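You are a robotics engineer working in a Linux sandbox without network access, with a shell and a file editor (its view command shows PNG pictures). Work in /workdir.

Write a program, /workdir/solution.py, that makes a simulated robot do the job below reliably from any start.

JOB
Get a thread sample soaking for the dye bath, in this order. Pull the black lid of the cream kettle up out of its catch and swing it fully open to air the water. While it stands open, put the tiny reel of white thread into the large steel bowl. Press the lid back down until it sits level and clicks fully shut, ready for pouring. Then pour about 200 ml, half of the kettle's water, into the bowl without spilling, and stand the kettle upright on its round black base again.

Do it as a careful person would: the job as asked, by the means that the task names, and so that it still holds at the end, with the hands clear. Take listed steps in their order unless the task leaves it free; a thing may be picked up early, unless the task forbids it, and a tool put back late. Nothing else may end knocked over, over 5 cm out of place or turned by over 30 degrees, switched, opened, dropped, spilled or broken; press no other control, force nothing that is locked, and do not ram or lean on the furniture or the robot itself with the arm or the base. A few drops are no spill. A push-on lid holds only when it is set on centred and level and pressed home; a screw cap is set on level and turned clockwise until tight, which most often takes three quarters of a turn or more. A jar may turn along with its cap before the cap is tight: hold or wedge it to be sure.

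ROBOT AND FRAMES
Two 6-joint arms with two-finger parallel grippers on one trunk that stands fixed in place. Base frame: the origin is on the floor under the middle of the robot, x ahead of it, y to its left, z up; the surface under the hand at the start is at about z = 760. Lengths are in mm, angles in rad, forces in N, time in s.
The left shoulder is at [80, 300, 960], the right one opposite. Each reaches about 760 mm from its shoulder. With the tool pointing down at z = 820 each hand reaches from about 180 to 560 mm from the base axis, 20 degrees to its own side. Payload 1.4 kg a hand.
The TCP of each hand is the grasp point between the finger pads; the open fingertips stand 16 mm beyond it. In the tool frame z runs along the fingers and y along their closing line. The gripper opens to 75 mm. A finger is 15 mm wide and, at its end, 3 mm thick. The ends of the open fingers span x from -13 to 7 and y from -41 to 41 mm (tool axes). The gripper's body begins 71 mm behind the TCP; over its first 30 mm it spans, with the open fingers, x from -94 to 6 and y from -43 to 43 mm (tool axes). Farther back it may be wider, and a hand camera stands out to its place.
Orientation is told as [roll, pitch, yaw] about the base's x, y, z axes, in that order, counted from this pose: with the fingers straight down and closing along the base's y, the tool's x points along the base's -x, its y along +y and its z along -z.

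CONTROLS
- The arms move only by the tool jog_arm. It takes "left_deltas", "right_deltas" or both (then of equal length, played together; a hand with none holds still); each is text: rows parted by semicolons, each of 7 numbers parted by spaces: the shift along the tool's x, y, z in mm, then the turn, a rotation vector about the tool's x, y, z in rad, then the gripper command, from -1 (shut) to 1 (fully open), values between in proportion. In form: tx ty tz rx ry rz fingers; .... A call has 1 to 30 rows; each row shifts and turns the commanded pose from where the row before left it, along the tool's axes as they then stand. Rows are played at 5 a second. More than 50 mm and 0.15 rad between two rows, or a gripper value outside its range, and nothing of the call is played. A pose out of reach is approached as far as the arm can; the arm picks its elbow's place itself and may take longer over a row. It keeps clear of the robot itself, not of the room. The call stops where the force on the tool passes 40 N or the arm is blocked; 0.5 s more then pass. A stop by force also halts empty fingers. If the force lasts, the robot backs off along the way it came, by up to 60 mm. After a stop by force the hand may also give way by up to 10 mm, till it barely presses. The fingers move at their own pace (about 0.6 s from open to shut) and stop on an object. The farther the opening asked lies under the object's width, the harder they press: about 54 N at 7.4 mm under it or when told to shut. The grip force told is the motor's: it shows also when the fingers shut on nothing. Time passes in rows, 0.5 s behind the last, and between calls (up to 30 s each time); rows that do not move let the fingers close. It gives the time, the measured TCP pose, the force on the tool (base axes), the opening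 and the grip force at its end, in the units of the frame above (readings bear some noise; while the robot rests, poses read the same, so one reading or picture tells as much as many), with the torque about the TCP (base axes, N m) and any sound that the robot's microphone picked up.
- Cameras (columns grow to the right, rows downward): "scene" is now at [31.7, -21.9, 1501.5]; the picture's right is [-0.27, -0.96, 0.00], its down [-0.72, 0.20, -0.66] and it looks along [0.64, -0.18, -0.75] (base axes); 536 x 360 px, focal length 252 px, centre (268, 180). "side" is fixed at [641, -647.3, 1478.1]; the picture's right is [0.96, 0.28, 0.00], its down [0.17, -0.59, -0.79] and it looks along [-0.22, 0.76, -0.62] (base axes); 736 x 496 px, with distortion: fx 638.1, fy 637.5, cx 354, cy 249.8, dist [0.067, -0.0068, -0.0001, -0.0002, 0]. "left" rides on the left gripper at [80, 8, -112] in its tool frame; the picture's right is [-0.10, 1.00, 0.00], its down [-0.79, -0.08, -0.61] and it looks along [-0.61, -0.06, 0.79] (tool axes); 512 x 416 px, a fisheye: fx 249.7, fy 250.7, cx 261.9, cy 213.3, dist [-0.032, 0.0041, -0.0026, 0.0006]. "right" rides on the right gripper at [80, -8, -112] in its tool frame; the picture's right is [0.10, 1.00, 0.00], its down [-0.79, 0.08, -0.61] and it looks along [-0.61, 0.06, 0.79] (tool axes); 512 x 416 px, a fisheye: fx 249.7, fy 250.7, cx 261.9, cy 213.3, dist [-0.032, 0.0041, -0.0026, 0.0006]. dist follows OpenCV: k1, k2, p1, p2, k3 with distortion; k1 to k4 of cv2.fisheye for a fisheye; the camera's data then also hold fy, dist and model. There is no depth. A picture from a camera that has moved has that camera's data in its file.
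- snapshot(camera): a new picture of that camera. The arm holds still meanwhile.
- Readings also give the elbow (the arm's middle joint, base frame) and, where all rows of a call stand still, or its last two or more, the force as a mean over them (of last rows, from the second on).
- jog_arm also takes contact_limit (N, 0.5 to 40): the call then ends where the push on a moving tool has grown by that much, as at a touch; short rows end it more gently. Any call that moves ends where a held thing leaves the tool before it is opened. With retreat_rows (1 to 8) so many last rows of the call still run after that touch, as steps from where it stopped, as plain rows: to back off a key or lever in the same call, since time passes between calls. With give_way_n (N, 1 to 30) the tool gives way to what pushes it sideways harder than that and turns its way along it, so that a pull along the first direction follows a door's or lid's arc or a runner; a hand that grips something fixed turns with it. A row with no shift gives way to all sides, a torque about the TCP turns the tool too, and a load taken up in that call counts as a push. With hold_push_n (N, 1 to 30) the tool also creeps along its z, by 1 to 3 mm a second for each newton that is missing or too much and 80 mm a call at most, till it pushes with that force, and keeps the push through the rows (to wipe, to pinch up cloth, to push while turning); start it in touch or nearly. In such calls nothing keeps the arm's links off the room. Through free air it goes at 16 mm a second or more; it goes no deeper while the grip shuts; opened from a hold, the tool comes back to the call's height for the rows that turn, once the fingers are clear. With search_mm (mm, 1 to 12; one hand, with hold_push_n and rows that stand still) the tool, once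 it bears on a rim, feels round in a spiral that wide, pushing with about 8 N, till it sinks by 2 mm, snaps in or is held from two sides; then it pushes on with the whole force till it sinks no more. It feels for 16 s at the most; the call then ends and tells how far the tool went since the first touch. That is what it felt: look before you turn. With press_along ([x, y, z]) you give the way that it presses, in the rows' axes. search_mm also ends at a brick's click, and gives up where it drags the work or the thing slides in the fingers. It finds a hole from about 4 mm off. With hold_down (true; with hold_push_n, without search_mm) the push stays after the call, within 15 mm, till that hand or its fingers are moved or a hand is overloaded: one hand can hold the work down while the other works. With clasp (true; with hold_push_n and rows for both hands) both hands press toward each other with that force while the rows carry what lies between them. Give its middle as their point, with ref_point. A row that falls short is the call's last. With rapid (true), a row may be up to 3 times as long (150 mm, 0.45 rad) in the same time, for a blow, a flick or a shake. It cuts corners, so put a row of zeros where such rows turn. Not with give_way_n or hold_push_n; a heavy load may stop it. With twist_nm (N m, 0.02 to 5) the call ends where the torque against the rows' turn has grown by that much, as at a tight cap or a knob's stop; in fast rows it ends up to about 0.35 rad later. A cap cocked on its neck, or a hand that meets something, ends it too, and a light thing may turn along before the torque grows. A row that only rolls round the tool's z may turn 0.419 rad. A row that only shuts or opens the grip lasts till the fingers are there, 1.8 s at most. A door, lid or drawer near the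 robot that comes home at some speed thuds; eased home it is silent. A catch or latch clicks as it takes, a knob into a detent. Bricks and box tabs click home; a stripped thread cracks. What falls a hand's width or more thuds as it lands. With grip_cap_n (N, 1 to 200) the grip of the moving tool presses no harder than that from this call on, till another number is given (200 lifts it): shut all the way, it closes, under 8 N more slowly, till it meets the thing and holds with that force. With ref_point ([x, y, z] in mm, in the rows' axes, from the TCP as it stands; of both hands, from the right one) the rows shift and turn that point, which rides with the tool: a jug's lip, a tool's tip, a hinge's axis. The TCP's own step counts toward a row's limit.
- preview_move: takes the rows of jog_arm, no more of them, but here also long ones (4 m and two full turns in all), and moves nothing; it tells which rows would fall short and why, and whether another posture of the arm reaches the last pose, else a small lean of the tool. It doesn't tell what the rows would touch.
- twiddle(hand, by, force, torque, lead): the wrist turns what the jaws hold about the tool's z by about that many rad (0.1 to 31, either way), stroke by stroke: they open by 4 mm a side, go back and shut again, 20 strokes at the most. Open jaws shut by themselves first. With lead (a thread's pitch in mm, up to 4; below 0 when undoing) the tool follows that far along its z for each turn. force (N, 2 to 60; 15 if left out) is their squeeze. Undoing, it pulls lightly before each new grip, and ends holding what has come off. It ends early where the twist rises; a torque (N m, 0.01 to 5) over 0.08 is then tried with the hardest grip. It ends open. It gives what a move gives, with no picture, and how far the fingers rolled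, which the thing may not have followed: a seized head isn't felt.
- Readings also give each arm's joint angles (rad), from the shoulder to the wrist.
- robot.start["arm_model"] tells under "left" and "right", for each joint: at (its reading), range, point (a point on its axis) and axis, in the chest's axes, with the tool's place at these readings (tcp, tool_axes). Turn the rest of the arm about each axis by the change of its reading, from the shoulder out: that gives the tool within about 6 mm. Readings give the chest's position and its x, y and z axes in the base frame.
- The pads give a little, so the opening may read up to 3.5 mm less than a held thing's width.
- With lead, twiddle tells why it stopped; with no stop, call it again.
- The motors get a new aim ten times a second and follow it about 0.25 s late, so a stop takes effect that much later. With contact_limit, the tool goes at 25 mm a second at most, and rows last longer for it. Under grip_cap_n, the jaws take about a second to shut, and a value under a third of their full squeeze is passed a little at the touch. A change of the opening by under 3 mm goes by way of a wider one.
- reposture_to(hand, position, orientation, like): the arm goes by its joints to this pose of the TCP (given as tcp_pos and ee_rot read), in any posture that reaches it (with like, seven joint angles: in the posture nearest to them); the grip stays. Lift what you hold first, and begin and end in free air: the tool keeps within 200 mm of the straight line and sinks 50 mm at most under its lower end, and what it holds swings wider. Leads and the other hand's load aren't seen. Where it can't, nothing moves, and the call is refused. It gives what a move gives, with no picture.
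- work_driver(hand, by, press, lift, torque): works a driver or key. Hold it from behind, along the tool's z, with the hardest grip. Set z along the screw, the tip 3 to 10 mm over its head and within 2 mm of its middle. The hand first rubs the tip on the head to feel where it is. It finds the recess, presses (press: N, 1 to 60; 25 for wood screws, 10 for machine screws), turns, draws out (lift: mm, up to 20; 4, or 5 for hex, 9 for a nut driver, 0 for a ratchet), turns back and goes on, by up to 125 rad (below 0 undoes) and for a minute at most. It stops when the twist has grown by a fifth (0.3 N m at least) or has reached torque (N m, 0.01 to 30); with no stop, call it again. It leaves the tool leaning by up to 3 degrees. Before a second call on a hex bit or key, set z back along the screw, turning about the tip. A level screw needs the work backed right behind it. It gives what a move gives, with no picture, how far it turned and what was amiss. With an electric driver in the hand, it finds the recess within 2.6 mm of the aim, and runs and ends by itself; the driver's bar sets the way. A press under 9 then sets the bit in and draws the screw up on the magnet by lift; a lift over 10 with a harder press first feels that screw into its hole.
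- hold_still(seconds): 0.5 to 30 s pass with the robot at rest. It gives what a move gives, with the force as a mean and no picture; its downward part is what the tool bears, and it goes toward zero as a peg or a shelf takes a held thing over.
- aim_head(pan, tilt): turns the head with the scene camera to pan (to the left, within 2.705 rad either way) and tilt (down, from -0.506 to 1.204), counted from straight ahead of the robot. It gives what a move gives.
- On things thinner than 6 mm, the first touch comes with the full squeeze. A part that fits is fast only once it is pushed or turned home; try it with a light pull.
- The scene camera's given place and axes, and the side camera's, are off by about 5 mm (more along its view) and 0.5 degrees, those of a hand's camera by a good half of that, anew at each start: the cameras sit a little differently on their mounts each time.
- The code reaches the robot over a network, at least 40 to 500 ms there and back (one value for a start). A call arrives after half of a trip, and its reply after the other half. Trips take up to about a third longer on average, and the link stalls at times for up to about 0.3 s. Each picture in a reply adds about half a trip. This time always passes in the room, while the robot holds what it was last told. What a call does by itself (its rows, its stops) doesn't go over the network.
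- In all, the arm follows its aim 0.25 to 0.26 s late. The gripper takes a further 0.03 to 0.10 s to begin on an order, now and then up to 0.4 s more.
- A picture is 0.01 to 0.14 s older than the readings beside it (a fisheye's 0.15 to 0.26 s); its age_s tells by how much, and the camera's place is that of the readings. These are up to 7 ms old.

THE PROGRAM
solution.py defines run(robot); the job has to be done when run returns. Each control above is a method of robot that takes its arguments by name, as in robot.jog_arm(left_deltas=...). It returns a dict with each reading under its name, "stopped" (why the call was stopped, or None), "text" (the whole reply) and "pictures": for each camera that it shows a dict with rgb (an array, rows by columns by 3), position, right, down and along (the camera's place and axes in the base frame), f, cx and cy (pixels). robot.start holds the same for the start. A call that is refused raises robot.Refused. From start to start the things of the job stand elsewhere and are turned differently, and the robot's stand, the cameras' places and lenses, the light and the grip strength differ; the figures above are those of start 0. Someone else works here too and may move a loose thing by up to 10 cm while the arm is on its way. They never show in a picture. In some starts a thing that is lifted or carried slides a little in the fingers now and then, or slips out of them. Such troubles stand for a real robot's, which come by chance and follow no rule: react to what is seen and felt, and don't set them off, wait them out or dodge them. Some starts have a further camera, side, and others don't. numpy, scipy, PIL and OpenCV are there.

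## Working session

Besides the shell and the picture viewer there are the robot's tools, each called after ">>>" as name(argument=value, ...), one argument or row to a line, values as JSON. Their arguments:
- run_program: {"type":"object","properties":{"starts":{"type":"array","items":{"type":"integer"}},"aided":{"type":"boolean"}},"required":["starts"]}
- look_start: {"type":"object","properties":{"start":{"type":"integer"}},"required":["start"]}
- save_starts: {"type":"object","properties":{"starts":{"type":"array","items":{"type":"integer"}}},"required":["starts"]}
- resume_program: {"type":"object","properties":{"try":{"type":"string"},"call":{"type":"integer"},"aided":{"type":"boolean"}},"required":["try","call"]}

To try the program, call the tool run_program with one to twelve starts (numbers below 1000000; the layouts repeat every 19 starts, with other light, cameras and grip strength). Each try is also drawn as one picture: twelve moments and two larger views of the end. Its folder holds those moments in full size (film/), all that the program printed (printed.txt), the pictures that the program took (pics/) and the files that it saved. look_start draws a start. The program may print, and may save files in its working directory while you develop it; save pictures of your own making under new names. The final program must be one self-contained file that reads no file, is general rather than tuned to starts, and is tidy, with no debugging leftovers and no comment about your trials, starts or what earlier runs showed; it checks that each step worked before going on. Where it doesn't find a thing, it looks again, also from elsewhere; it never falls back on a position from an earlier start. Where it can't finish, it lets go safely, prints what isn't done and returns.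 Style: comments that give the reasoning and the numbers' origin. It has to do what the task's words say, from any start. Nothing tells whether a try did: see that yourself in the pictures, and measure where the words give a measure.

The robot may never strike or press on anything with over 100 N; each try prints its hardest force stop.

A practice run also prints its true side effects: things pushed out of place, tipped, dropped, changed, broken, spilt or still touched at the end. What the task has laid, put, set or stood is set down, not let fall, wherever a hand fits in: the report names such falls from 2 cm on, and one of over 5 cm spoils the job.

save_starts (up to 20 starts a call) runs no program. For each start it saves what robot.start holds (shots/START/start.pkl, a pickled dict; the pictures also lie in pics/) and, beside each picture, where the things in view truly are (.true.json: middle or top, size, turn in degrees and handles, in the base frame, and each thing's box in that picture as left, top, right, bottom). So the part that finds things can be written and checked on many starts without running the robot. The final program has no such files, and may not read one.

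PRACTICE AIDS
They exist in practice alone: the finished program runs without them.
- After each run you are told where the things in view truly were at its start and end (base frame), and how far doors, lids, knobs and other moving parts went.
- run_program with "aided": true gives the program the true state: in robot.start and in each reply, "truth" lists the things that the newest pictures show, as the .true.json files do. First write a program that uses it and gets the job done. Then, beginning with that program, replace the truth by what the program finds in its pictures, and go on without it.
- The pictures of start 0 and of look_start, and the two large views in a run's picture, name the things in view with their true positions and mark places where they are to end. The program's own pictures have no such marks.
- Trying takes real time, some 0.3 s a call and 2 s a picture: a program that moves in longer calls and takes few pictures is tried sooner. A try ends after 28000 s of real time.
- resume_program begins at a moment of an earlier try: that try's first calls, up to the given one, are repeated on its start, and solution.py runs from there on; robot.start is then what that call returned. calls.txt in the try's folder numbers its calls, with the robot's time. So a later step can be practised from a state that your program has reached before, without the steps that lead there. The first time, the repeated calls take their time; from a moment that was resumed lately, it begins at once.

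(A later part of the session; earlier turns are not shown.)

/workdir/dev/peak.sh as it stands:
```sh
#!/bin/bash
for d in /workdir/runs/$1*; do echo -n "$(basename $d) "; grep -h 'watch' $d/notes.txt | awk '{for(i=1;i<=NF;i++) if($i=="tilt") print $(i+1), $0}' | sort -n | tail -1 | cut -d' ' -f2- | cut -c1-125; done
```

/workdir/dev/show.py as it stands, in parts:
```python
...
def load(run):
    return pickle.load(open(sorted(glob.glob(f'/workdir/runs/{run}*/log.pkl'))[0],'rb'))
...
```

```bash
cd /workdir/runs/020_start0; grep -v 'fit #' notes.txt | cut -c1-175; cat printed.txt; ls
```

```text
#6 t=9 survey 0.95 0.86 <[ 560.6 -128.1  778.8] [ 0.1 -0.1 90.6]> <[581.9 129.5 763.3] [ 0.1 -0.3 -0.1]>
#9 t=19 lid 0.00
#20 t=38 lid 80.00
#24 t=46 survey 0.95 0.86 <[ 559.6 -130.9  779.5] [-0.  -0.2 93.6]> <[581.9 129.5 763.2] [ 0.1 -0.2 -0.1]>
#28 t=56 reel? [399. 226. 790.] 0.68 <[400.6 275.2 778.7] [-44.   89.   33.3]>
#34 t=68 TROUBLE put the reel into the bowl the thing is not where it was
#38 t=76 survey 0.95 0.86 <[ 559.7 -131.   779.5] [-0.  -0.2 93.6]> <[581.9 129.6 763.2] [ 0.1 -0.2 -0.1]>
#42 t=86 reel? [360. 157. 790.] 0.76 <[341.3 147.6 781.3] [-1.4  1.2 -3.3]>
#52 t=105 place pitch 72
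#61 t=119 down [left [599.3 135.6 794.1] err [ 1.4  0.3 -0.8] [-0.1  0.1  0. ] lag [ 2.3  1.1 -5.1] [ 0.3  0.1 -0.1] F [-3.   1.   1.1] op 25.6]
#66 t=125 in bowl <[586.9 117.9 781.8] [-173.1   89.3  -40.3]> 0.52
#70 t=135 survey 0.95 0.86 <[ 559.7 -131.   779.5] [-0.  -0.2 93.6]> <[581.8 129.5 763.2] [ 0.1 -0.2 -0.1]>
#73 t=145 lid 79.00
   !! 80 160.6 None ['heard: click']
#81 t=162 click True 0
#87 t=168 lid 0.00
#91 t=176 survey 0.95 0.86 <[ 559.5 -130.6  780.9] [-0.2 -0.1 93.7]> <[581.9 129.6 763.2] [ 0.1 -0.2 -0.1]>
#94 t=186 levelled <[ 561.3 -131.8  776. ] [ 0.3  0.6 92.9]> <[581.6 127.4 760. ] [-0.9 -0.2 -1.7]>
#105 t=202 watch 0.83 true [ 559.6 -143.4  776. ] tilt 0.18 lean -0.2 | fit-true [ 0.6 12.4 -0.2] [-0.1  0.8  0. ] | err [-0.3 -0.2 -0.7] [ 0.8  0.2 -0.3] op 22.2 lead [ 0.9 -
#108 t=205 watch 0.83 true [ 554.2 -146.6  791.7] tilt -0.28 lean 1.4 | fit-true [ 1.4 12.5  0.6] [-0.7  0.  -0.3] | err [ 1.5  1.5 10.6] [-0.4 -1.2 -0.3] op 22.2 lead [-0.2 -
#110 t=208 watch 0.79 true [ 557.5 -146.8  825.4] tilt -0.07 lean 1.0 | fit-true [ 1.4 13.1  0.5] [-0.9 -0.3 -0.2] | err [1.3 1.8 7.7] [ 0.6 -0.9  0.1] op 22.2 lead [ 0.8 -2.4
#110 t=208 plan 15 0
#112 t=210 watch 0.81 true [ 565.  -156.9  849.7] tilt 11.16 lean 0.7 | fit-true [ 0.6 13.7 -1.7] [ 0.4  1.2 -0.1] | err [-1.3  1.1  3.9] [-0.  -0.3  0.2] op 22.2 lead [ 1.7 -
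#114 t=213 watch 0.72 true [ 570.9 -159.1  877.6] tilt 25.85 lean -0.8 | fit-true [ 0.9 11.4 -0.1] [-0.9  0.  -0.7] | err [-3.1 -0.1  1. ] [ 0.5 -0.1 -0.2] op 22.2 lead [ 0.8 
#116 t=215 watch 0.74 true [ 574.5 -158.4  904.6] tilt 37.18 lean -1.1 | fit-true [ 1.1 11.3  0.1] [-1.2  0.1 -0.6] | err [  1.1   0.4 -12.6] [ 0.   1.3 -0.2] op 22.2 lead [-1
#118 t=218 watch 0.75 true [ 574.8 -147.2  909.4] tilt 49.08 lean -0.9 | fit-true [ 0.8 10.  -0.3] [-0.7  0.5 -0.9] | err [ 2.6  0.8 -3.7] [ 0.1  0.4 -0.1] op 22.2 lead [-0.6 
#120 t=221 watch 0.70 true [ 574.1 -161.6  918.3] tilt 59.48 lean 0.4 | fit-true [2.1 9.2 0.8] [-1.1  0.1 -0.6] | err [2.  3.4 0.7] [ 0.7 -0.6  0.3] op 22.2 lead [ 1.2  0.5 -0
#122 t=223 watch 0.74 true [ 574.1 -156.4  930. ] tilt 67.25 lean 0.6 | fit-true [2.  9.6 1.6] [-1.1 -0.1 -0.8] | err [-0.3 -1.   1.3] [ 0.3 -0.5 -0.1] op 22.2 lead [2.7 2.8 0
#124 t=226 watch 0.75 true [ 577.  -157.1  942.1] tilt 70.79 lean -0.3 | fit-true [2.4 9.  0.8] [-1.1  0.3 -0.9] | err [-1.1  0.7 -1.5] [0.1 0.2 0.3] op 22.2 lead [2.4 2.2 1. 
#126 t=229 watch 0.69 true [ 575.  -155.1  949.2] tilt 75.28 lean -0.3 | fit-true [ 2.2  9.4 -0.1] [-0.7  0.7 -0.8] | err [0.3 1.2 0.2] [ 0.2 -0.1  0.1] op 22.2 lead [ 1.7  2.
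#128 t=231 watch 0.69 true [ 575.  -154.6  953.1] tilt 76.47 lean -0.1 | fit-true [2.5 9.4 1.3] [-1.  -0.2 -1. ] | err [0.  0.1 0.8] [-0.1 -0.3 -0.2] op 22.2 lead [1.9 3.5 0.1
#130 t=234 watch 0.69 true [ 576.9 -150.5  959.3] tilt 77.49 lean -0.7 | fit-true [2.5 8.6 1.2] [-1.  -0.2 -1.2] | err [-0.4 -1.  -2. ] [-0.4  0.6  0.3] op 22.2 lead [1.9 3.6 
#132 t=236 watch 0.69 true [ 575.  -152.   961.5] tilt 79.39 lean 0.0 | fit-true [2.8 9.3 1.4] [-1.1 -0.1 -0.9] | err [ 0.   1.1 -0.3] [-0.   0.2  0.1] op 22.1 lead [ 1.6  2.9
#134 t=238 watch 0.71 true [ 574.9 -149.6  965.2] tilt 81.00 lean -0.2 | fit-true [2.5 8.8 0.6] [-0.8  0.3 -1. ] | err [-0.  -0.5  1.5] [-0.  -0.3 -0. ] op 22.1 lead [ 1.7  3.
#136 t=241 watch 0.70 true [ 574.5 -149.5  969.8] tilt 82.59 lean 0.3 | fit-true [2.6 9.2 1.1] [-1.   0.1 -1. ] | err [-0.5  0.4  0.3] [ 0.3 -0.2  0. ] op 22.1 lead [1.6 3.3 0
#138 t=251 watch 0.70 true [ 575.2 -147.9  971.1] tilt 82.52 lean -0.0 | fit-true [2.6 9.  0.9] [-0.9  0.1 -1.2] | err [-0.5  0.4  0.3] [ 0.3 -0.2  0. ] op 22.1 lead [1.6 3.3 
#140 t=253 watch 0.69 true [ 576.  -147.4  935.1] tilt 75.77 lean 0.9 | fit-true [2.6 9.2 0.6] [-0.9 -0.  -0.8] | err [-3.4 -8.  10.9] [ 0.6 -0.6 -0.2] op 22.1 lead [1.3 3.6 0
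#142 t=255 watch 0.73 true [ 582.6 -155.6  932. ] tilt 64.32 lean -1.8 | fit-true [ 1.9 10.1  1.2] [-1.2 -0.  -0.7] | err [-3.4 -0.9 -6.7] [-1.   1.4  0.4] op 22.1 lead [-1.1 
#144 t=257 watch 0.73 true [ 577.9 -148.5  902.7] tilt 52.44 lean -0.7 | fit-true [1.9 9.4 0.1] [-1.1  0.6 -0.4] | err [-1.  -0.9  1.7] [-0.6  0.3 -0.2] op 22.1 lead [-3.4 -2.
#146 t=260 watch 0.74 true [ 572.4 -161.1  889.6] tilt 38.97 lean -0.3 | fit-true [ 1.4 11.4  0. ] [-1.   0.4 -0.3] | err [-0.1  1.9 -1.1] [-0.1 -0.3 -0.1] op 22.1 lead [-4.2 
#148 t=262 watch 0.74 true [ 563.6 -161.   866.8] tilt 24.09 lean 1.0 | fit-true [ 1.6 11.6  0.5] [-1.4 -0.1 -0.8] | err [2.3 0.2 4.8] [ 0.3 -1.4 -0. ] op 22.2 lead [-4.2 -1.9
#150 t=264 watch 0.77 true [ 566.8 -153.1  864.9] tilt 10.46 lean -1.7 | fit-true [ 2.  12.2 -0.6] [-0.6  0.8 -0.4] | err [  0.5   0.6 -15.2] [-0.2  1.3  0.2] op 22.2 lead [-2
#152 t=266 watch 0.79 true [ 554.9 -144.2  830.4] tilt -0.45 lean -0.1 | fit-true [ 1.7 14.3 -0.4] [-0.5  0.2 -0.2] | err [ 4.2 -0.2  4.6] [ 0.1 -1.  -0.5] op 22.2 lead [-2.2 
#154 t=268 watch 0.78 true [ 554.4 -144.7  849.5] tilt -0.34 lean 1.1 | fit-true [ 1.8 14.1 -0.3] [-0.7  0.  -0.1] | err [ 3.2 -0.7 15.2] [ 0.1 -1.  -0. ] op 22.2 lead [ 0.7 -
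#156 t=271 watch 0.79 true [ 568.2 -143.2  841.9] tilt -0.56 lean -1.7 | fit-true [ 1.9 13.6 -0.5] [-0.8  0.2 -0.3] | err [ -5.6  -1.2 -15.4] [ 0.2  1.6 -0.1] op 22.2 lead [ 3
#158 t=273 watch 0.79 true [ 557.5 -145.1  806.6] tilt -0.73 lean 0.2 | fit-true [ 2.  13.2  0.2] [-0.6  0.2 -0.1] | err [ 1.2  0.2 -0.3] [-0.1 -0.5 -0.2] op 22.2 lead [-1.  -
#160 t=275 watch 0.82 true [ 562.6 -146.1  798. ] tilt -0.65 lean -0.7 | fit-true [ 1.8 13.1  0.2] [-0.6  0.3  0.3] | err [-1.4  0.4 -3.9] [-0.1  0.4  0. ] op 22.2 lead [-0.1 
#162 t=277 watch 0.82 true [ 561.3 -147.   795.5] tilt -0.47 lean -0.6 | fit-true [ 1.9 13.3  0.6] [-0.6  0.1 -0.2] | err [-0.5  2.2 -2. ] [0.  0.3 0.2] op 22.2 lead [-1.1 -2.
#164 t=279 watch 0.82 true [ 559.2 -144.5  783.5] tilt -0.79 lean -0.0 | fit-true [ 1.5 13.1 -0.1] [-0.3  0.7 -0.2] | err [0.4 0.9 0.7] [0.1 0.  0.2] op 22.2 lead [-1.4 -0.8 -
#166 t=281 watch 0.83 true [ 561.3 -143.8  778.9] tilt -0.49 lean -0.8 | fit-true [ 1.5 12.8 -0.3] [-0.3  0.7 -0.1] | err [-0.3  0.4 -0.9] [-0.4 -0.   0.1] op 22.2 lead [-1.1 
#168 t=283 watch 0.83 true [ 562.1 -143.1  777.6] tilt -0.65 lean -1.2 | fit-true [ 2.6 12.7  0.1] [-0.4  0.4 -0.3] | err [-1.6 -0.  -4. ] [-0.3  0.6  0. ] op 22.2 lead [-1.4 
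#170 t=285 watch 0.82 true [ 559.6 -143.6  776.1] tilt -0.02 lean -0.1 | fit-true [ 2.4 12.3 -0.6] [-0.3  0.7 -0.2] | err [1.  3.  4.2] [ 1.3 -0.9 -0. ] op 22.1 lead [ 0.9 -3.
#170 t=285 off [ 0.3 -0.4 -0.5] [-0.2  0.6  0.4]
put the reel into the bowl: the thing is not where it was
done
calls.txt
film
film.png
log.pkl
notes.txt
pics
printed.txt
solution.py
```

View /workdir/runs/020_start0/film.png

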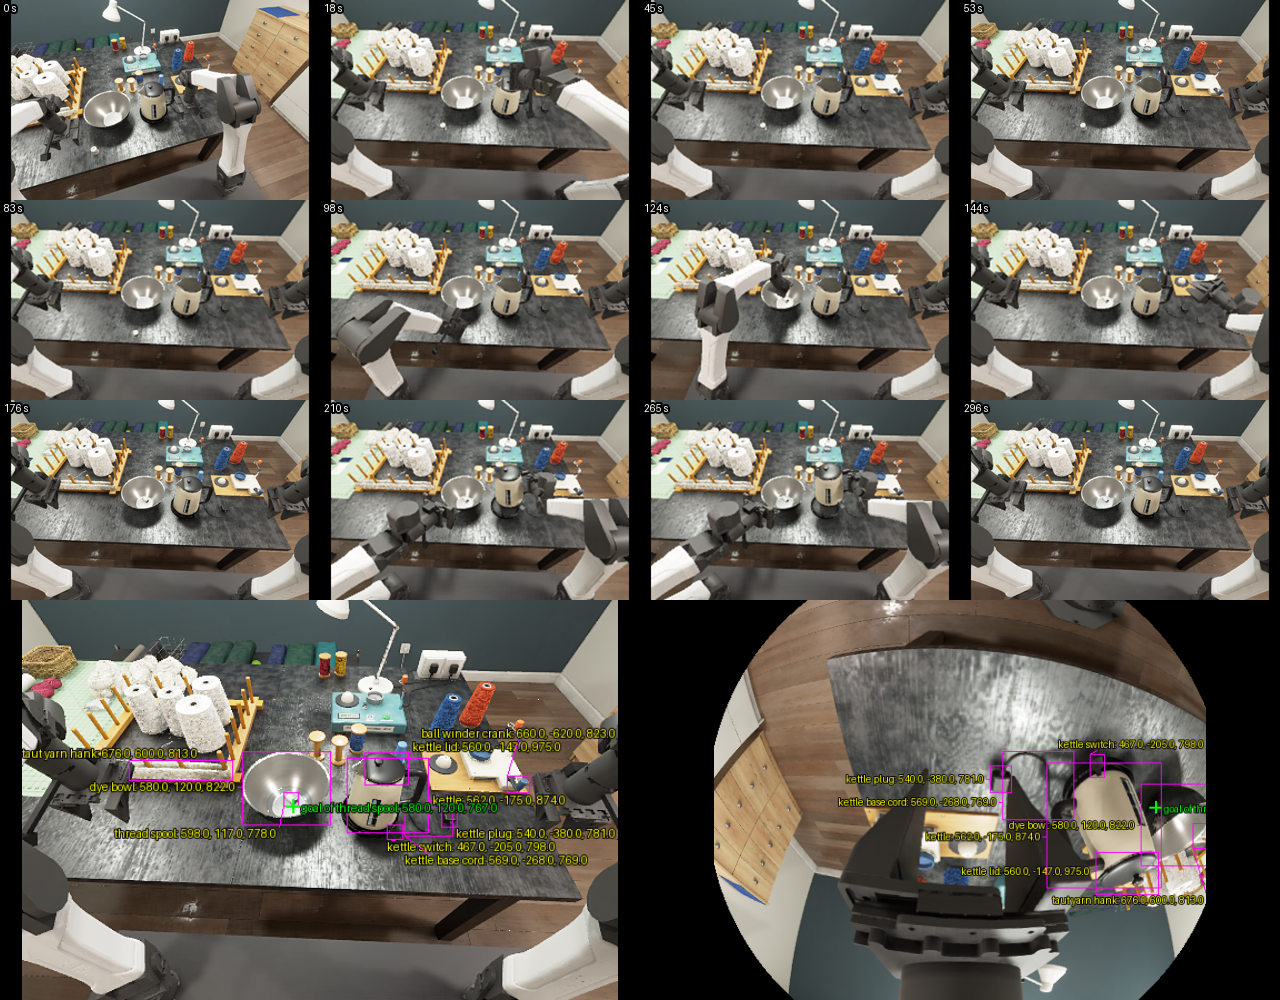

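```bash
cd /workdir/dev; grep -E 'fit #(2[5-9]|[3-6][0-9]) (reel|bowl)' ../runs/020_start0/notes.txt | awk '{print $2,$3,$4}' | tr '\n' ';'; ./show.py 020_start0 28 31 34 42 45 48 66 --full --H=330
```

```text
#28 reel_shape 0.67;#28 reel_shape 0.42;#28 reel_shape 0.5;#28 reel_shape 0.5;#28 reel_shape 0.66;#28 reel_shape 0.68;#28 reel_shape 0.42;#28 reel_shape 0.36;#28 reel_shape 0.39;#28 reel_shape 0.52;#28 reel_shape 0.68;#28 reel_shape 0.44;#28 reel_shape 0.47;#28 reel_shape 0.68;#28 reel_shape 0.64;#32 reel_shape 0.49;#34 reel_shape 0.35;#38 bowl_shape 0.86;#42 reel_shape 0.33;#42 reel_shape 0.43;#42 reel_shape 0.43;#42 reel_shape 0.42;#42 reel_shape 0.43;#42 reel_shape 0.46;#42 reel_shape 0.5;#42 reel_shape 0.44;#42 reel_shape 0.55;#42 reel_shape 0.41;#42 reel_shape 0.76;#42 reel_shape 0.43;#42 reel_shape 0.33;#42 reel_shape 0.44;#42 reel_shape 0.36;#45 reel_shape 0.91;#47 reel_shape 0.84;#54 bowl_shape 0.69;#57 bowl_shape 0.64;#66 bowl_shape 0.68;#66 reel_on_steel 0.39;#66 reel_on_steel 0.52;#66 reel_on_steel 0.2;#66 reel_on_steel 0.44;#66 reel_on_steel 0.52;Traceback (most recent call last):
  File "/workdir/dev/./show.py", line 20, in <module>
    e=L[int(a)]; v=logview(e)
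      ~^^^^^^^^
KeyError: 31
```

View /tmp/a.png

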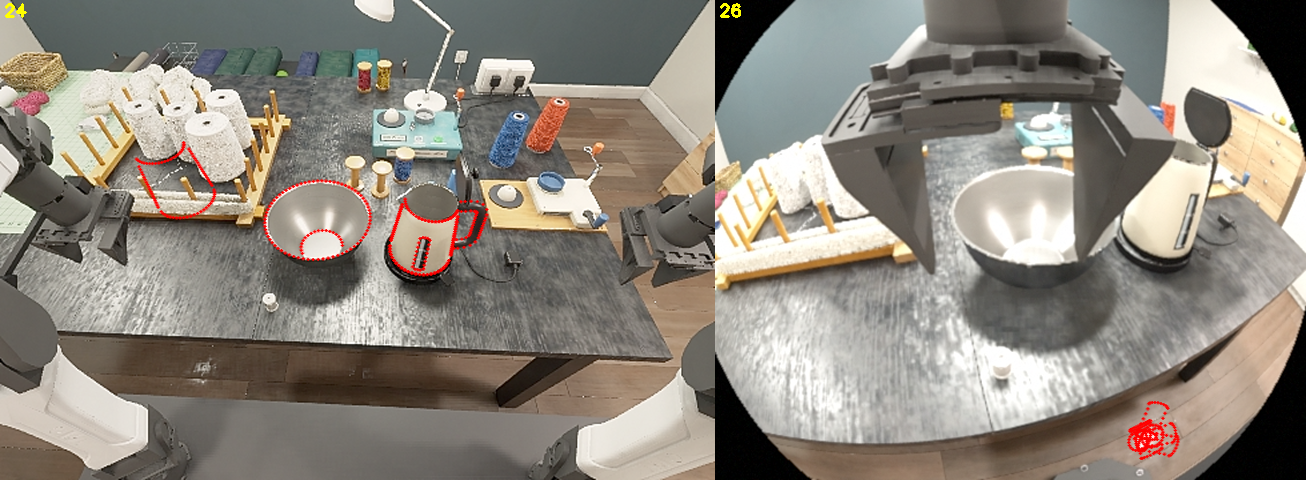

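```bash
cd /workdir/dev; ./show.py 020_start0 28 32 42 45 47 66 --full --raw --H=350
```

```text
(no output)
```

View /tmp/a.png

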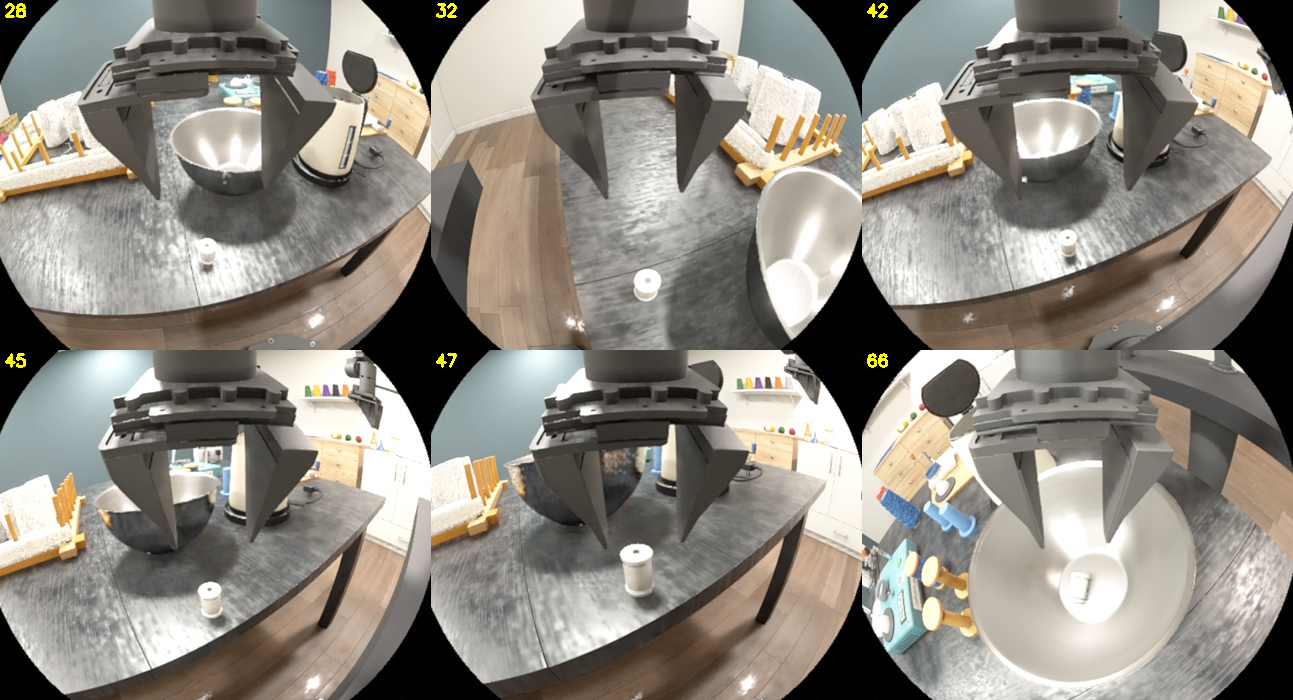

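>>> run_program(
  starts=[1,2,3,5,16,17],
  aided=true,
)

```text
start 1: the program ran to its end; ended at 228 s after 161 calls; force stops 0; side effects: none; picture: runs/021_start1/film.png
truly, at the start (base frame, mm): kettle lid middle [611.0, -93.0, 975.0], turned to -0.0 degrees (shut 0.0, open 82.0); thread spool middle [449.0, 92.0, 781.0], turned 157.0 degrees; dye bowl middle [667.0, 194.0, 822.0], turned 6.0 degrees; kettle middle [610.0, -121.0, 874.0], turned -90.0 degrees; kettle switch middle [513.0, -145.0, 798.0], turned to 0.0 degrees (shut 0.0, open 14.0); kettle plug middle [590.0, -330.0, 781.0], turned -90.0 degrees; kettle base cord middle [619.0, -218.0, 769.0]; kettle base middle [610.0, -90.0, 771.0], turned -90.0 degrees; ball winder crank middle [710.0, -570.0, 823.0], turned to 0.0 degrees (shut 0.0, open 360.0); ball winder core middle [790.0, -130.0, 807.0], turned -90.0 degrees
truly, at the end (base frame, mm): kettle lid middle [613.0, -94.0, 975.0], turned to -0.0 degrees (shut 0.0, open 82.0); thread spool middle [685.0, 209.0, 778.0], turned 98.0 degrees; dye bowl middle [667.0, 194.0, 822.0], turned 6.0 degrees; kettle middle [611.0, -121.0, 874.0], turned -93.0 degrees; kettle plug middle [590.0, -330.0, 781.0], turned -90.0 degrees; kettle switch middle [513.0, -140.0, 798.0], turned to 0.0 degrees (shut 0.0, open 14.0); ball winder crank middle [710.0, -570.0, 823.0], turned to 0.0 degrees (shut 0.0, open 360.0); kettle base cord middle [619.0, -218.0, 769.0]
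truly, parts that move: kettle lid turns from 0 (shut) to 82 (open) degrees: -0 at the start, -0 to 82 on the way, -0 at the end; kettle switch turns from 0 (shut) to 14 (open) degrees: 0 at the start, 0 to 0 on the way, 0 at the end; ball winder crank turns from 0 (shut) to 360 (open) degrees: 0 at the start, 0 to 0 on the way, 0 at the end; ball winder chuck turns from 0 (shut) to 360 (open) degrees: 0 at the start, 0 to 0 on the way, 0 at the end
done

start 2: the program ran to its end; ended at 230 s after 162 calls; force stops 0; side effects: none; picture: runs/021_start2/film.png
truly, at the start (base frame, mm): kettle lid middle [611.0, -143.0, 975.0], turned to -0.0 degrees (shut 0.0, open 82.0); thread spool middle [461.0, 237.0, 781.0], turned -60.0 degrees; dye bowl middle [645.0, 112.0, 822.0], turned -10.0 degrees; kettle middle [610.0, -171.0, 874.0], turned -90.0 degrees; kettle switch middle [513.0, -195.0, 798.0], turned to 0.0 degrees (shut 0.0, open 14.0); kettle plug middle [590.0, -380.0, 781.0], turned -90.0 degrees; kettle base cord middle [619.0, -268.0, 769.0]; kettle base middle [610.0, -140.0, 771.0], turned -90.0 degrees; ball winder core middle [790.0, -180.0, 807.0], turned -90.0 degrees
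truly, at the end (base frame, mm): kettle lid middle [609.0, -146.0, 975.0], turned to -0.0 degrees (shut 0.0, open 82.0); thread spool middle [683.0, 103.0, 778.0], turned 142.0 degrees; dye bowl middle [645.0, 112.0, 822.0], turned -10.0 degrees; kettle middle [608.0, -174.0, 874.0], turned -90.0 degrees; kettle plug middle [590.0, -380.0, 781.0], turned -90.0 degrees; kettle switch middle [512.0, -198.0, 798.0], turned to 0.0 degrees (shut 0.0, open 14.0); kettle base cord middle [619.0, -268.0, 769.0]
truly, parts that move: kettle lid turns from 0 (shut) to 82 (open) degrees: -0 at the start, -0 to 82 on the way, -0 at the end; kettle switch turns from 0 (shut) to 14 (open) degrees: 0 at the start, 0 to 0 on the way, 0 at the end; ball winder crank turns from 0 (shut) to 360 (open) degrees: 0 at the start, 0 to 0 on the way, 0 at the end; ball winder chuck turns from 0 (shut) to 360 (open) degrees: 0 at the start, 0 to 0 on the way, 0 at the end; spool winder run key slides from 0 (shut) to 2 (open) mm: -0 at the start, -0 to -0 on the way, -0 at the end
done

start 3: the program ran to its end; ended at 165 s after 83 calls; force stops 0; side effects: none; picture: runs/021_start3/film.png
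truly, at the start (base frame, mm): kettle lid middle [611.0, -143.0, 975.0], turned to -0.0 degrees (shut 0.0, open 82.0); thread spool middle [394.0, 193.0, 781.0], turned 99.0 degrees; dye bowl middle [654.0, 111.0, 822.0], turned -171.0 degrees; kettle middle [610.0, -171.0, 874.0], turned -90.0 degrees; kettle switch middle [513.0, -195.0, 798.0], turned to 0.0 degrees (shut 0.0, open 14.0); kettle plug middle [590.0, -380.0, 781.0], turned -90.0 degrees; kettle base cord middle [619.0, -268.0, 769.0]; kettle base middle [610.0, -140.0, 771.0], turned -90.0 degrees; ball winder core middle [790.0, -180.0, 807.0], turned -90.0 degrees; taut yarn hank middle [726.0, 600.0, 813.0], turned -90.0 degrees
truly, at the end (base frame, mm): kettle lid middle [610.0, -195.0, 1032.0], turned to 82.0 degrees (shut 0.0, open 82.0); thread spool middle [394.0, 193.0, 781.0], turned 99.0 degrees; dye bowl middle [654.0, 111.0, 822.0], turned -171.0 degrees; kettle middle [610.0, -173.0, 874.0], turned -91.0 degrees; kettle switch middle [513.0, -196.0, 798.0], turned to 0.0 degrees (shut 0.0, open 14.0); kettle base middle [610.0, -140.0, 771.0], turned -90.0 degrees; kettle plug middle [590.0, -380.0, 781.0], turned -90.0 degrees; kettle base cord middle [619.0, -268.0, 769.0]
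truly, parts that move: kettle lid turns from 0 (shut) to 82 (open) degrees: -0 at the start, -0 to 82 on the way, 82 at the end; kettle switch turns from 0 (shut) to 14 (open) degrees: 0 at the start, 0 to 0 on the way, 0 at the end; ball winder crank turns from 0 (shut) to 360 (open) degrees: 0 at the start, 0 to 0 on the way, 0 at the end
put the reel into the bowl: the thing is not where it was
put the reel into the bowl: the thing is not where it was
put the reel into the bowl: the thing is not where it was
put the reel into the bowl: the kettle or the bowl is not to be seen
put the reel into the bowl: the kettle or the bowl is not to be seen
not done: put the reel into the bowl, shut the lid, pour and stand the kettle back

start 5: the program ran to its end; ended at 253 s after 157 calls; force stops 0; side effects: none; picture: runs/021_start5/film.png
truly, at the start (base frame, mm): kettle lid middle [511.0, -93.0, 975.0], turned to -0.0 degrees (shut 0.0, open 82.0); thread spool middle [373.0, 356.0, 781.0], turned 101.0 degrees; dye bowl middle [514.0, 181.0, 822.0], turned 178.0 degrees; kettle middle [510.0, -121.0, 874.0], turned -90.0 degrees; kettle plug middle [490.0, -330.0, 781.0], turned -90.0 degrees; kettle switch middle [413.0, -145.0, 798.0], turned to 0.0 degrees (shut 0.0, open 14.0); kettle base cord middle [519.0, -218.0, 769.0]; kettle base middle [510.0, -90.0, 771.0], turned -90.0 degrees; ball winder crank middle [610.0, -570.0, 823.0], turned to 0.0 degrees (shut 0.0, open 360.0); ball winder core middle [690.0, -130.0, 807.0], turned -90.0 degrees; ball winder core middle [750.0, -210.0, 807.0], turned -90.0 degrees; ball winder chuck middle [760.0, -498.0, 811.0], turned to 0.0 degrees (shut 0.0, open 360.0)
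truly, at the end (base frame, mm): kettle lid middle [512.0, -98.0, 975.0], turned to -0.0 degrees (shut 0.0, open 82.0); thread spool middle [549.0, 195.0, 785.0], turned -52.0 degrees; dye bowl middle [514.0, 181.0, 822.0], turned 178.0 degrees; kettle middle [512.0, -126.0, 874.0], turned -88.0 degrees; kettle plug middle [490.0, -330.0, 781.0], turned -90.0 degrees; ball winder crank middle [610.0, -570.0, 823.0], turned to 0.0 degrees (shut 0.0, open 360.0); kettle switch middle [417.0, -154.0, 798.0], turned to 0.0 degrees (shut 0.0, open 14.0); kettle base cord middle [519.0, -217.0, 769.0]; taut yarn hank middle [626.0, 650.0, 813.0], turned -90.0 degrees
truly, parts that move: kettle lid turns from 0 (shut) to 82 (open) degrees: -0 at the start, -0 to 82 on the way, -0 at the end; kettle switch turns from 0 (shut) to 14 (open) degrees: 0 at the start, 0 to 0 on the way, 0 at the end; ball winder crank turns from 0 (shut) to 360 (open) degrees: 0 at the start, 0 to 0 on the way, 0 at the end; ball winder chuck turns from 0 (shut) to 360 (open) degrees: 0 at the start, 0 to 0 on the way, 0 at the end
done

start 16: the program ran to its end; ended at 258 s after 174 calls; force stops 0; side effects: none; picture: runs/021_start16/film.png
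truly, at the start (base frame, mm): kettle lid middle [611.0, -143.0, 975.0], turned to -0.0 degrees (shut 0.0, open 82.0); thread spool middle [399.0, 265.0, 781.0], turned -158.0 degrees; dye bowl middle [640.0, 106.0, 822.0], turned 4.0 degrees; kettle middle [610.0, -171.0, 874.0], turned -90.0 degrees; kettle switch middle [513.0, -195.0, 798.0], turned to 0.0 degrees (shut 0.0, open 14.0); kettle plug middle [590.0, -380.0, 781.0], turned -90.0 degrees; kettle base cord middle [619.0, -268.0, 769.0]; kettle base middle [610.0, -140.0, 771.0], turned -90.0 degrees; ball winder core middle [790.0, -180.0, 807.0], turned -90.0 degrees; ball winder crank middle [710.0, -620.0, 823.0], turned to 0.0 degrees (shut 0.0, open 360.0)
truly, at the end (base frame, mm): kettle lid middle [613.0, -145.0, 975.0], turned to -0.0 degrees (shut 0.0, open 82.0); thread spool middle [653.0, 132.0, 778.0], turned 38.0 degrees; dye bowl middle [640.0, 106.0, 822.0], turned 4.0 degrees; kettle middle [613.0, -173.0, 874.0], turned -89.0 degrees; kettle plug middle [590.0, -380.0, 781.0], turned -90.0 degrees; kettle switch middle [517.0, -200.0, 798.0], turned to 0.0 degrees (shut 0.0, open 14.0); kettle base cord middle [619.0, -268.0, 769.0]
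truly, parts that move: kettle lid turns from 0 (shut) to 82 (open) degrees: -0 at the start, -0 to 82 on the way, -0 at the end; kettle switch turns from 0 (shut) to 14 (open) degrees: 0 at the start, 0 to 0 on the way, 0 at the end; ball winder crank turns from 0 (shut) to 360 (open) degrees: 0 at the start, 0 to 0 on the way, 0 at the end; ball winder chuck turns from 0 (shut) to 360 (open) degrees: 0 at the start, 0 to 0 on the way, 0 at the end; spool winder run key slides from 0 (shut) to 2 (open) mm: -0 at the start, -0 to -0 on the way, -0 at the end
shut the lid: the kettle or the bowl is not to be seen
done

start 17: the program ran to its end; ended at 343 s after 221 calls; force stops 0; side effects: none; picture: runs/021_start17/film.png
truly, at the start (base frame, mm): kettle lid middle [511.0, -143.0, 975.0], turned to -0.0 degrees (shut 0.0, open 82.0); thread spool middle [352.0, 285.0, 781.0], turned -145.0 degrees; dye bowl middle [520.0, 107.0, 822.0], turned -84.0 degrees; kettle middle [510.0, -171.0, 874.0], turned -90.0 degrees; kettle switch middle [413.0, -195.0, 798.0], turned to 0.0 degrees (shut 0.0, open 14.0); kettle plug middle [490.0, -380.0, 781.0], turned -90.0 degrees; kettle base cord middle [519.0, -268.0, 769.0]; kettle base middle [510.0, -140.0, 771.0], turned -90.0 degrees; ball winder core middle [690.0, -180.0, 807.0], turned -90.0 degrees; ball winder core middle [750.0, -260.0, 807.0], turned -90.0 degrees; taut yarn hank middle [626.0, 600.0, 813.0], turned -90.0 degrees; ball winder crank middle [610.0, -620.0, 823.0], turned to 0.0 degrees (shut 0.0, open 360.0); empty spool middle [750.0, -40.0, 811.0], turned -90.0 degrees; ball winder chuck middle [760.0, -548.0, 811.0], turned to 0.0 degrees (shut 0.0, open 360.0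)
truly, at the end (base frame, mm): kettle lid middle [516.0, -143.0, 975.0], turned to -0.0 degrees (shut 0.0, open 82.0); thread spool middle [561.0, 115.0, 785.0], turned 63.0 degrees; dye bowl middle [520.0, 107.0, 822.0], turned -84.0 degrees; kettle middle [518.0, -171.0, 874.0], turned -87.0 degrees; kettle plug middle [490.0, -380.0, 781.0], turned -90.0 degrees; kettle switch middle [423.0, -201.0, 798.0], turned to 0.0 degrees (shut 0.0, open 14.0); kettle base cord middle [519.0, -268.0, 769.0]; ball winder crank middle [610.0, -620.0, 823.0], turned to 0.0 degrees (shut 0.0, open 360.0); taut yarn hank middle [626.0, 600.0, 813.0], turned -90.0 degrees; kettle base middle [510.0, -140.0, 771.0], turned -90.0 degrees
truly, parts that move: kettle lid turns from 0 (shut) to 82 (open) degrees: -0 at the start, -0 to 82 on the way, -0 at the end; kettle switch turns from 0 (shut) to 14 (open) degrees: 0 at the start, 0 to 0 on the way, 0 at the end; ball winder crank turns from 0 (shut) to 360 (open) degrees: 0 at the start, 0 to 0 on the way, 0 at the end; ball winder chuck turns from 0 (shut) to 360 (open) degrees: 0 at the start, 0 to 0 on the way, 0 at the end; spool winder run key slides from 0 (shut) to 2 (open) mm: -0 at the start, -0 to -0 on the way, -0 at the end
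pour and stand the kettle back: the bowl is gone
done
```

```bash
cd /workdir/dev; ./peak.sh 021; for s in 3 16 17; do echo == $s; grep -v -E 'fit #|watch' ../runs/021_start$s/notes.txt | cut -c1-140; done
```

```text
021_start1 #125 t=181 watch 0.68 true [661.6 -66.1 969.1] tilt 83.13 lean -0.4 | fit-true [-6.  -3.5 -0.1] [-0.8  0.7 -0.5] | err [-0.9 
021_start16 #138 t=213 watch 0.70 true [ 638.3 -154.5  976.5] tilt 83.63 lean -1.6 | fit-true [-12.6  -1.5  -2.1] [0.4 0.5 0.2] | err [-0
021_start17 #183 t=286 watch 0.65 true [ 510.5 -161.1  970.4] tilt 82.73 lean 0.0 | fit-true [-11.1   4.1   2.2] [-0.9 -0.4 -1.8] | err [
021_start2 #126 t=183 watch 0.73 true [ 627.7 -157.2  968.6] tilt 82.24 lean 0.2 | fit-true [-7.7  1.6  1.9] [-1.2  0.1 -1.5] | err [-0.
021_start3 021_start5 #121 t=199 watch 0.72 true [510.3 -87.3 968.6] tilt 82.42 lean -0.2 | fit-true [-10.7  -2.6   1.7] [-0.8  0.2 -2.1] | err [-0
== 3
#6 t=8 survey 0.90 0.91 <[ 597.4 -143.4  782.7] [ 0.1  0.3 89.3]> <[643.9 103.8 765.9] [-0.1 -0.4  0.1]>
#9 t=17 lid 0.00
#25 t=39 lid 79.00
#29 t=46 survey 0.90 0.92 <[ 597.6 -144.8  783.5] [ 0.   0.2 88.5]> <[643.6 103.7 766.2] [-0.1 -0.4  0.1]>
#33 t=52 reel? [393. 193. 790.] 0.70 <[376.5 189.6 772.6] [ 71.5  88.  160.7]>
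#37 t=60 TROUBLE put the reel into the bowl the thing is not where it was
#41 t=67 survey 0.90 0.92 <[ 597.8 -144.8  783.3] [ 0.   0.2 88.5]> <[643.7 103.8 766.1] [-0.1 -0.4  0.1]>
#45 t=74 reel? [393. 193. 790.] 0.66 <[377.  188.5 772.2] [ 75.4  88.3 165.5]>
#48 t=83 TROUBLE put the reel into the bowl the thing is not where it was
#52 t=90 survey 0.90 0.92 <[ 597.7 -144.8  783.3] [ 0.   0.2 88.5]> <[643.7 103.8 766.1] [-0.1 -0.4  0.1]>
#56 t=98 reel? [393. 193. 790.] 0.64 <[375.9 188.7 772.4] [ 73.5  88.2 162.1]>
#58 t=104 reel? [369. -62. 790.] 0.66 <[369.4 -49.5 780.5] [-127.3   89.7  -37.9]>
#63 t=112 TROUBLE put the reel into the bowl the thing is not where it was
#67 t=116 survey 0.71 0.42 <[ 604.7 -148.   777.2] [ 0.1  0.2 88. ]> <[ 721.2 -432.7  765.2] [-0.1 -0.3  0.1]>
#69 t=121 survey 0.72 0.51 <[ 601.9 -146.8  779.7] [-0.1  0.2 87.8]> <[ 722.8 -435.2  765.9] [-0.1 -0.4  0.1]>
#71 t=127 survey 0.63 0.46 <[ 605.1 -147.8  778.7] [-0.   0.2 88.2]> <[676.3  42.9 761.8] [-0.  -0.1 -0. ]>
#74 t=136 survey 0.38 0.35 <[ 275.1 -124.4  776.2] [-0.  -0.1 72.6]> <[ 702.5 -454.1  756.3] [ 0.1  0.2 -0. ]>
#74 t=136 TROUBLE put the reel into the bowl the kettle or the bowl is not to be seen
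#76 t=142 survey 0.70 0.44 <[ 605.9 -148.5  775.8] [ 0.1  0.1 88.2]> <[ 722.2 -433.   765.3] [-0.1 -0.3  0.1]>
#78 t=148 survey 0.74 0.50 <[ 601.2 -146.5  779.6] [-0.1  0.2 88.2]> <[ 722.2 -434.9  767.5] [-0.1 -0.4  0.1]>
#80 t=154 survey 0.64 0.43 <[ 607.9 -149.1  775.7] [ 0.1  0.2 87.8]> <[674.5  47.9 759.5] [0.1 0.  0.1]>
#83 t=164 survey 0.41 0.35 <[ 278.3 -121.9  776.6] [-0.1 -0.1 78.1]> <[ 714.7 -464.8  759.7] [0. 0. 0.]>
#83 t=164 TROUBLE put the reel into the bowl the kettle or the bowl is not to be seen
== 16
#6 t=8 survey 0.91 0.88 <[ 595.7 -136.   784.6] [-0.   0.1 89.7]> <[630.9 108.  768.1] [-0.1 -0.5 -0.1]>
#9 t=17 lid 0.00
#22 t=36 lid 79.00
#26 t=43 survey 0.91 0.87 <[ 595.4 -136.5  784.7] [-0.1  0.2 90. ]> <[630.9 108.  768.2] [-0.1 -0.5 -0.1]>
#30 t=50 reel? [396. 271. 790.] 0.90 <[408.6 264.4 783.1] [-0.4 -0.5  2. ]>
#41 t=65 place pitch 64
#51 t=78 down [left [680.4 122.6 803.9] err [ 2.4 -1.5  2. ] [ 0.2 -0.2 -0.1] lag [12.3 -2.  15.7] [-0.7 -2.5 -0.3] F [-1.2 -0.9 -3.2] op 25
#56 t=84 in bowl <[684.2  73.6 807.5] [-0.3 -0.4 -0.2]> 0.44
#60 t=88 survey 0.91 0.49 <[ 595.4 -136.5  784.8] [-0.1  0.2 90. ]> <[ 719.6 -460.   772.4] [ 0.1 -1.   0.8]>
#62 t=94 survey 0.92 0.49 <[ 596.1 -133.6  785. ] [-0.1  0.1 90. ]> <[ 724.5 -426.8  767.2] [-0.1 -0.4  0. ]>
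#64 t=100 survey 0.93 0.45 <[ 591.8 -137.6  786.5] [-0.2  0.3 90.3]> <[758.2 299.3 768.5] [ 0.1 -0.5  0. ]>
#67 t=109 survey 0.66 0.48 <[847.3 -80.9 776.8] [ -0.1   0.1 155. ]> <[ 499.9 -515.3  758.6] [ 0.1  0.1 -0.2]>
#67 t=109 TROUBLE shut the lid the kettle or the bowl is not to be seen
#69 t=115 survey 0.91 0.47 <[ 595.4 -136.6  785.2] [-0.1  0.1 90. ]> <[852.1 373.  763. ] [-0.2 -0.3 -0. ]>
#71 t=121 survey 0.91 0.78 <[ 595.9 -133.7  784.9] [-0.1  0.1 90.1]> <[632.6 111.1 766.2] [ 0.1 -0.3 -0. ]>
#74 t=131 lid 80.00
   !! 80 143.0 None ['heard: click']
#81 t=144 click True 0
#87 t=150 lid 0.00
#91 t=157 survey 0.92 0.48 <[ 595.7 -137.   785.2] [-0.1  0.2 90.5]> <[850.  370.5 759.8] [-0.2 -0.1 -0.1]>
#93 t=162 survey 0.93 0.76 <[ 596.4 -134.2  785.1] [-0.   0.2 90.6]> <[631.9 110.9 766.6] [ 0.  -0.3 -0. ]>
#97 t=174 levelled <[ 594.1 -132.3  776. ] [ 0.3  0.5 92.2]> <[631.5 110.1 760. ] [-0.3 -0.2  1.8]>
#112 t=190 plan 15 0
#170 t=249 off [-1.5 -1.7 -2.7] [ 0.2  0.8 -0.3]
== 17
#6 t=9 survey 0.93 0.90 <[ 501.1 -130.5  779. ] [ 0.3  0.  90.5]> <[512.7 112.  760.4] [ 0.1 -0.1 -0.1]>
#8 t=17 lid 0.00
#22 t=39 lid 80.00
#25 t=46 survey 0.92 0.90 <[ 500.7 -131.1  779.5] [ 0.3  0.2 90.3]> <[512.7 112.  760.3] [ 0.1 -0.1 -0.1]>
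#29 t=53 reel? [348. 289. 790.] 0.78 <[356.5 278.7 777.5] [-1.1 -0.   0.4]>
#39 t=70 place pitch 72
#46 t=84 down [left [553.6 112.3 805.4] err [-0.1  1.8 -1.2] [-0.2 -0.2  0.2] lag [ 1.9 -0.3 -1.8] [-0.2 -0.2 -0.2] F [-6.2  2.9  1.2] op 25
#51 t=90 in bowl <[563.7 113.1 792.5] [-0.3 -0.5 -3.1]> 0.82
#55 t=100 survey 0.92 0.88 <[ 500.7 -131.1  779.5] [ 0.3  0.2 90.3]> <[512.6 112.  760.4] [ 0.1 -0.1 -0.1]>
#57 t=109 lid 80.00
   !! 63 123.7 None ['heard: click']
#64 t=125 click True 0
#70 t=132 lid 0.00
#73 t=138 survey 0.93 0.88 <[ 501.7 -130.8  779.1] [ 0.3  0.2 90. ]> <[512.6 111.9 760.4] [ 0.1 -0.1 -0.1]>
#76 t=147 levelled <[ 502.7 -133.2  776. ] [ 0.4  0.8 89.6]> <[513.2 109.8 760. ] [-0.9 -0.4 -1.1]>
#91 t=167 plan 15 0
#105 t=184 not followed 0.64
#117 t=197 TROUBLE pour and stand the kettle back the bowl is gone
#135 t=217 off [ 3.5 -0.5  2.8] [-0.1 -0.5  0.2]
#141 t=229 survey 0.94 0.88 <[ 506.  -130.   780.3] [ 0.1  0.4 91.6]> <[512.6 111.9 760.4] [ 0.1 -0.1 -0.1]>
#143 t=237 levelled <[ 504.4 -132.5  776. ] [ 0.3  0.6 90.9]> <[513.  109.6 760. ] [-1.  -0.3 -1.1]>
#157 t=256 plan 15 0
#217 t=332 off [-0.1 -0.  -0.4] [-0.2  0.7  2.1]
```

```bash
cd /workdir/dev; ./show.py 021_start3 33 37 67 021_start16 60 56 --full --raw --H=380
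```

```text
(no output)
```

View /tmp/a.png

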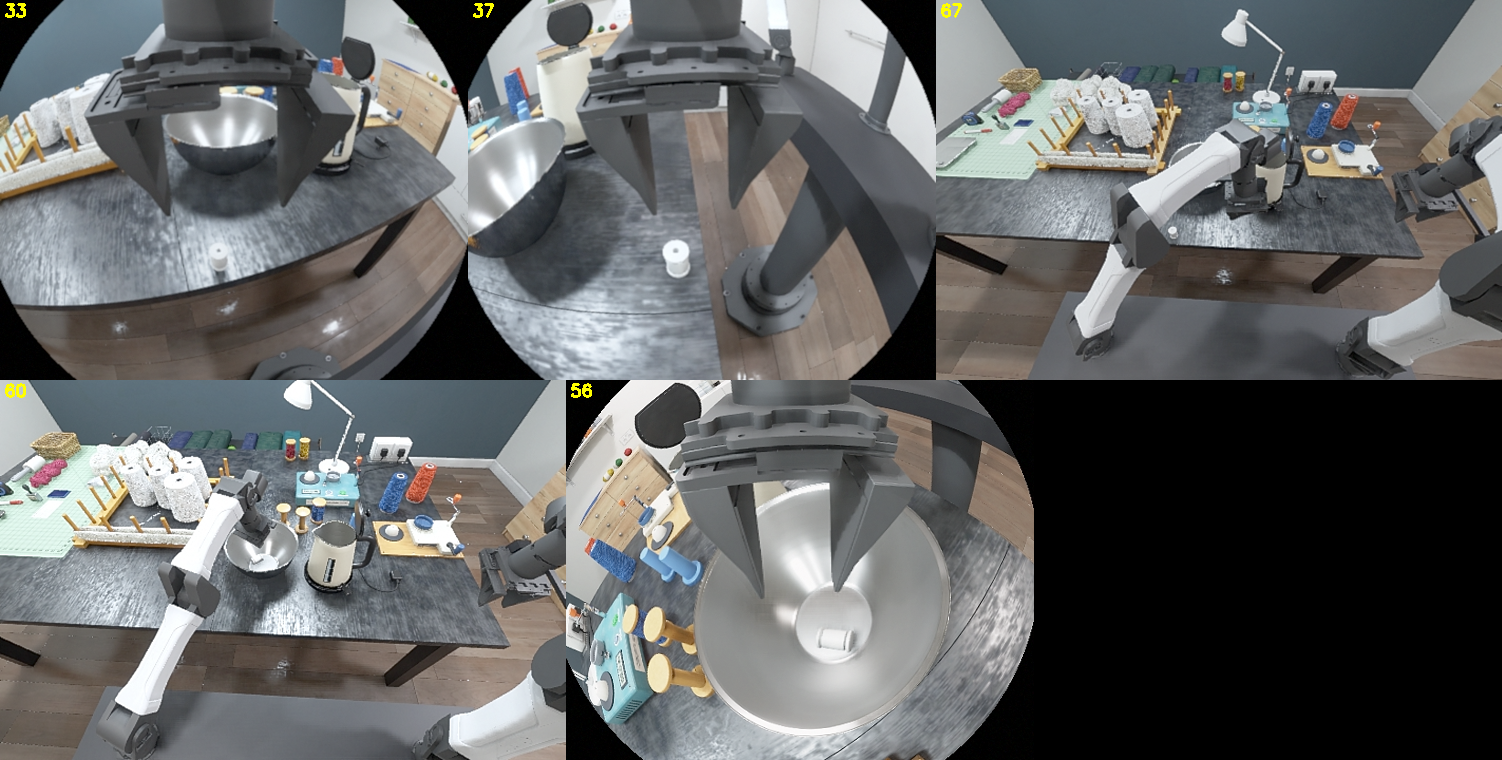

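```bash
cd /workdir/dev; sed -n '55,60p;66,68p' ../runs/021_start16/calls.txt | cut -c1-420; python - <<'E'
import pickle,numpy as np
for r,ns in(('021_start16',(56,60,67,69)),('021_start3',(58,63,67,74,76))):
  for e in pickle.load(open(f'/workdir/runs/{r}/log.pkl','rb')):
    if e['n'] in ns: d=e['read']; print(e['n'],d['left_tcp_pos'],d['left_ee_rot'],d['left_joint angles'],[l for l in d['text'].split('\n') if not l.startswith(('left_','right_','chest','head','time'))][:4])
E
python -c "
import pickle;s=pickle.load(open('/workdir/shots/0/start.pkl','rb'));print(s['arm_model']['left']['range'])"
```

```text
55 83.8 s jog_arm
56 83.9 s snapshot
57 86.0 s jog_arm
58 86.8 s jog_arm
59 88.0 s aim_head
60 88.0 s snapshot
66 106.9 s snapshot
67 108.8 s jog_arm
68 114.9 s aim_head
56 [638.7, 138.2, 961.0] [0.445, 0.072, -2.052] [0.347, 1.08, 0.0, 0.367, 1.243, 1.578, -1.724] ["left joints allow a turn about the tool's z of: [0.175, 0.0]"]
60 [635.6, 138.4, 961.3] [0.433, 0.072, -2.056] [0.349, 1.112, 0.0, 0.297, 1.295, 1.578, -1.724] []
69 [642.6, 167.1, 976.3] [0.449, 0.068, -2.061] [0.288, 1.091, 0.0, 0.279, 1.318, 1.543, -1.782] []
58 [298.0, -50.8, 991.1] [-0.018, -0.173, -0.487] [0.953, 0.653, 0.0, 0.894, 1.433, 1.634, 0.461] ["left joints allow a turn about the tool's z of: [2.618, -1.571]"]
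63 [371.1, -16.3, 935.0] [0.019, -0.201, -1.564] [0.815, 0.674, 0.0, 1.084, 1.222, 1.449, -0.737] ["left joints allow a turn about the tool's z of: [1.222, -2.967]"]
67 [371.0, -15.2, 994.6] [0.014, -0.194, -1.562] [0.813, 0.757, 0.0, 0.698, 1.534, 1.45, -0.738] []
76 [369.3, -14.5, 993.3] [0.009, -0.208, -1.56] [0.81, 0.73, 0.0, 0.752, 1.499, 1.436, -0.738] []
[[-2.58309, 3.01942], [-1.53589, 2.05949], [0.0, 0.0], [0.03491, 3.05433], [-1.53589, 1.53589], [0.03491, 3.10669], [-2.05949, 2.05949]]
```

```bash
cd /workdir/dev; python - <<'E'
import pickle,numpy as np,glob
seen=set()
for f in sorted(glob.glob('/workdir/runs/02*/log.pkl')):
  for e in pickle.load(open(f,'rb')):
    d=e['read']
    for l in d.get('text','').split('\n'):
        if l.strip() and not l.startswith(('left_','right_','chest','head','time','left joints','right joints')) and l[:25] not in seen:
            seen.add(l[:25]); print(f[14:26],e['n'],d['stopped'],l[:400])
print(d.keys())
E
```

```text
021_start16/ 66 None left hand out of reach, approached as far as the arm can: row 7 (row 7: joint 6 at its end (1 is at the shoulder); short by 29.0 mm and 0.052 rad)
dict_keys(['stopped', 'text', 'time_s', 'left_tcp_pos', 'left_ee_rot', 'left_wrist_force', 'left_wrist_torque', 'left_opening', 'left_grasp_force', 'left_joint angles', 'left_elbow', 'right_tcp_pos', 'right_ee_rot', 'right_wrist_force', 'right_wrist_torque', 'right_opening', 'right_grasp_force', 'right_joint angles', 'right_elbow', 'chest position', 'chest axes', 'head pan, tilt'])
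```

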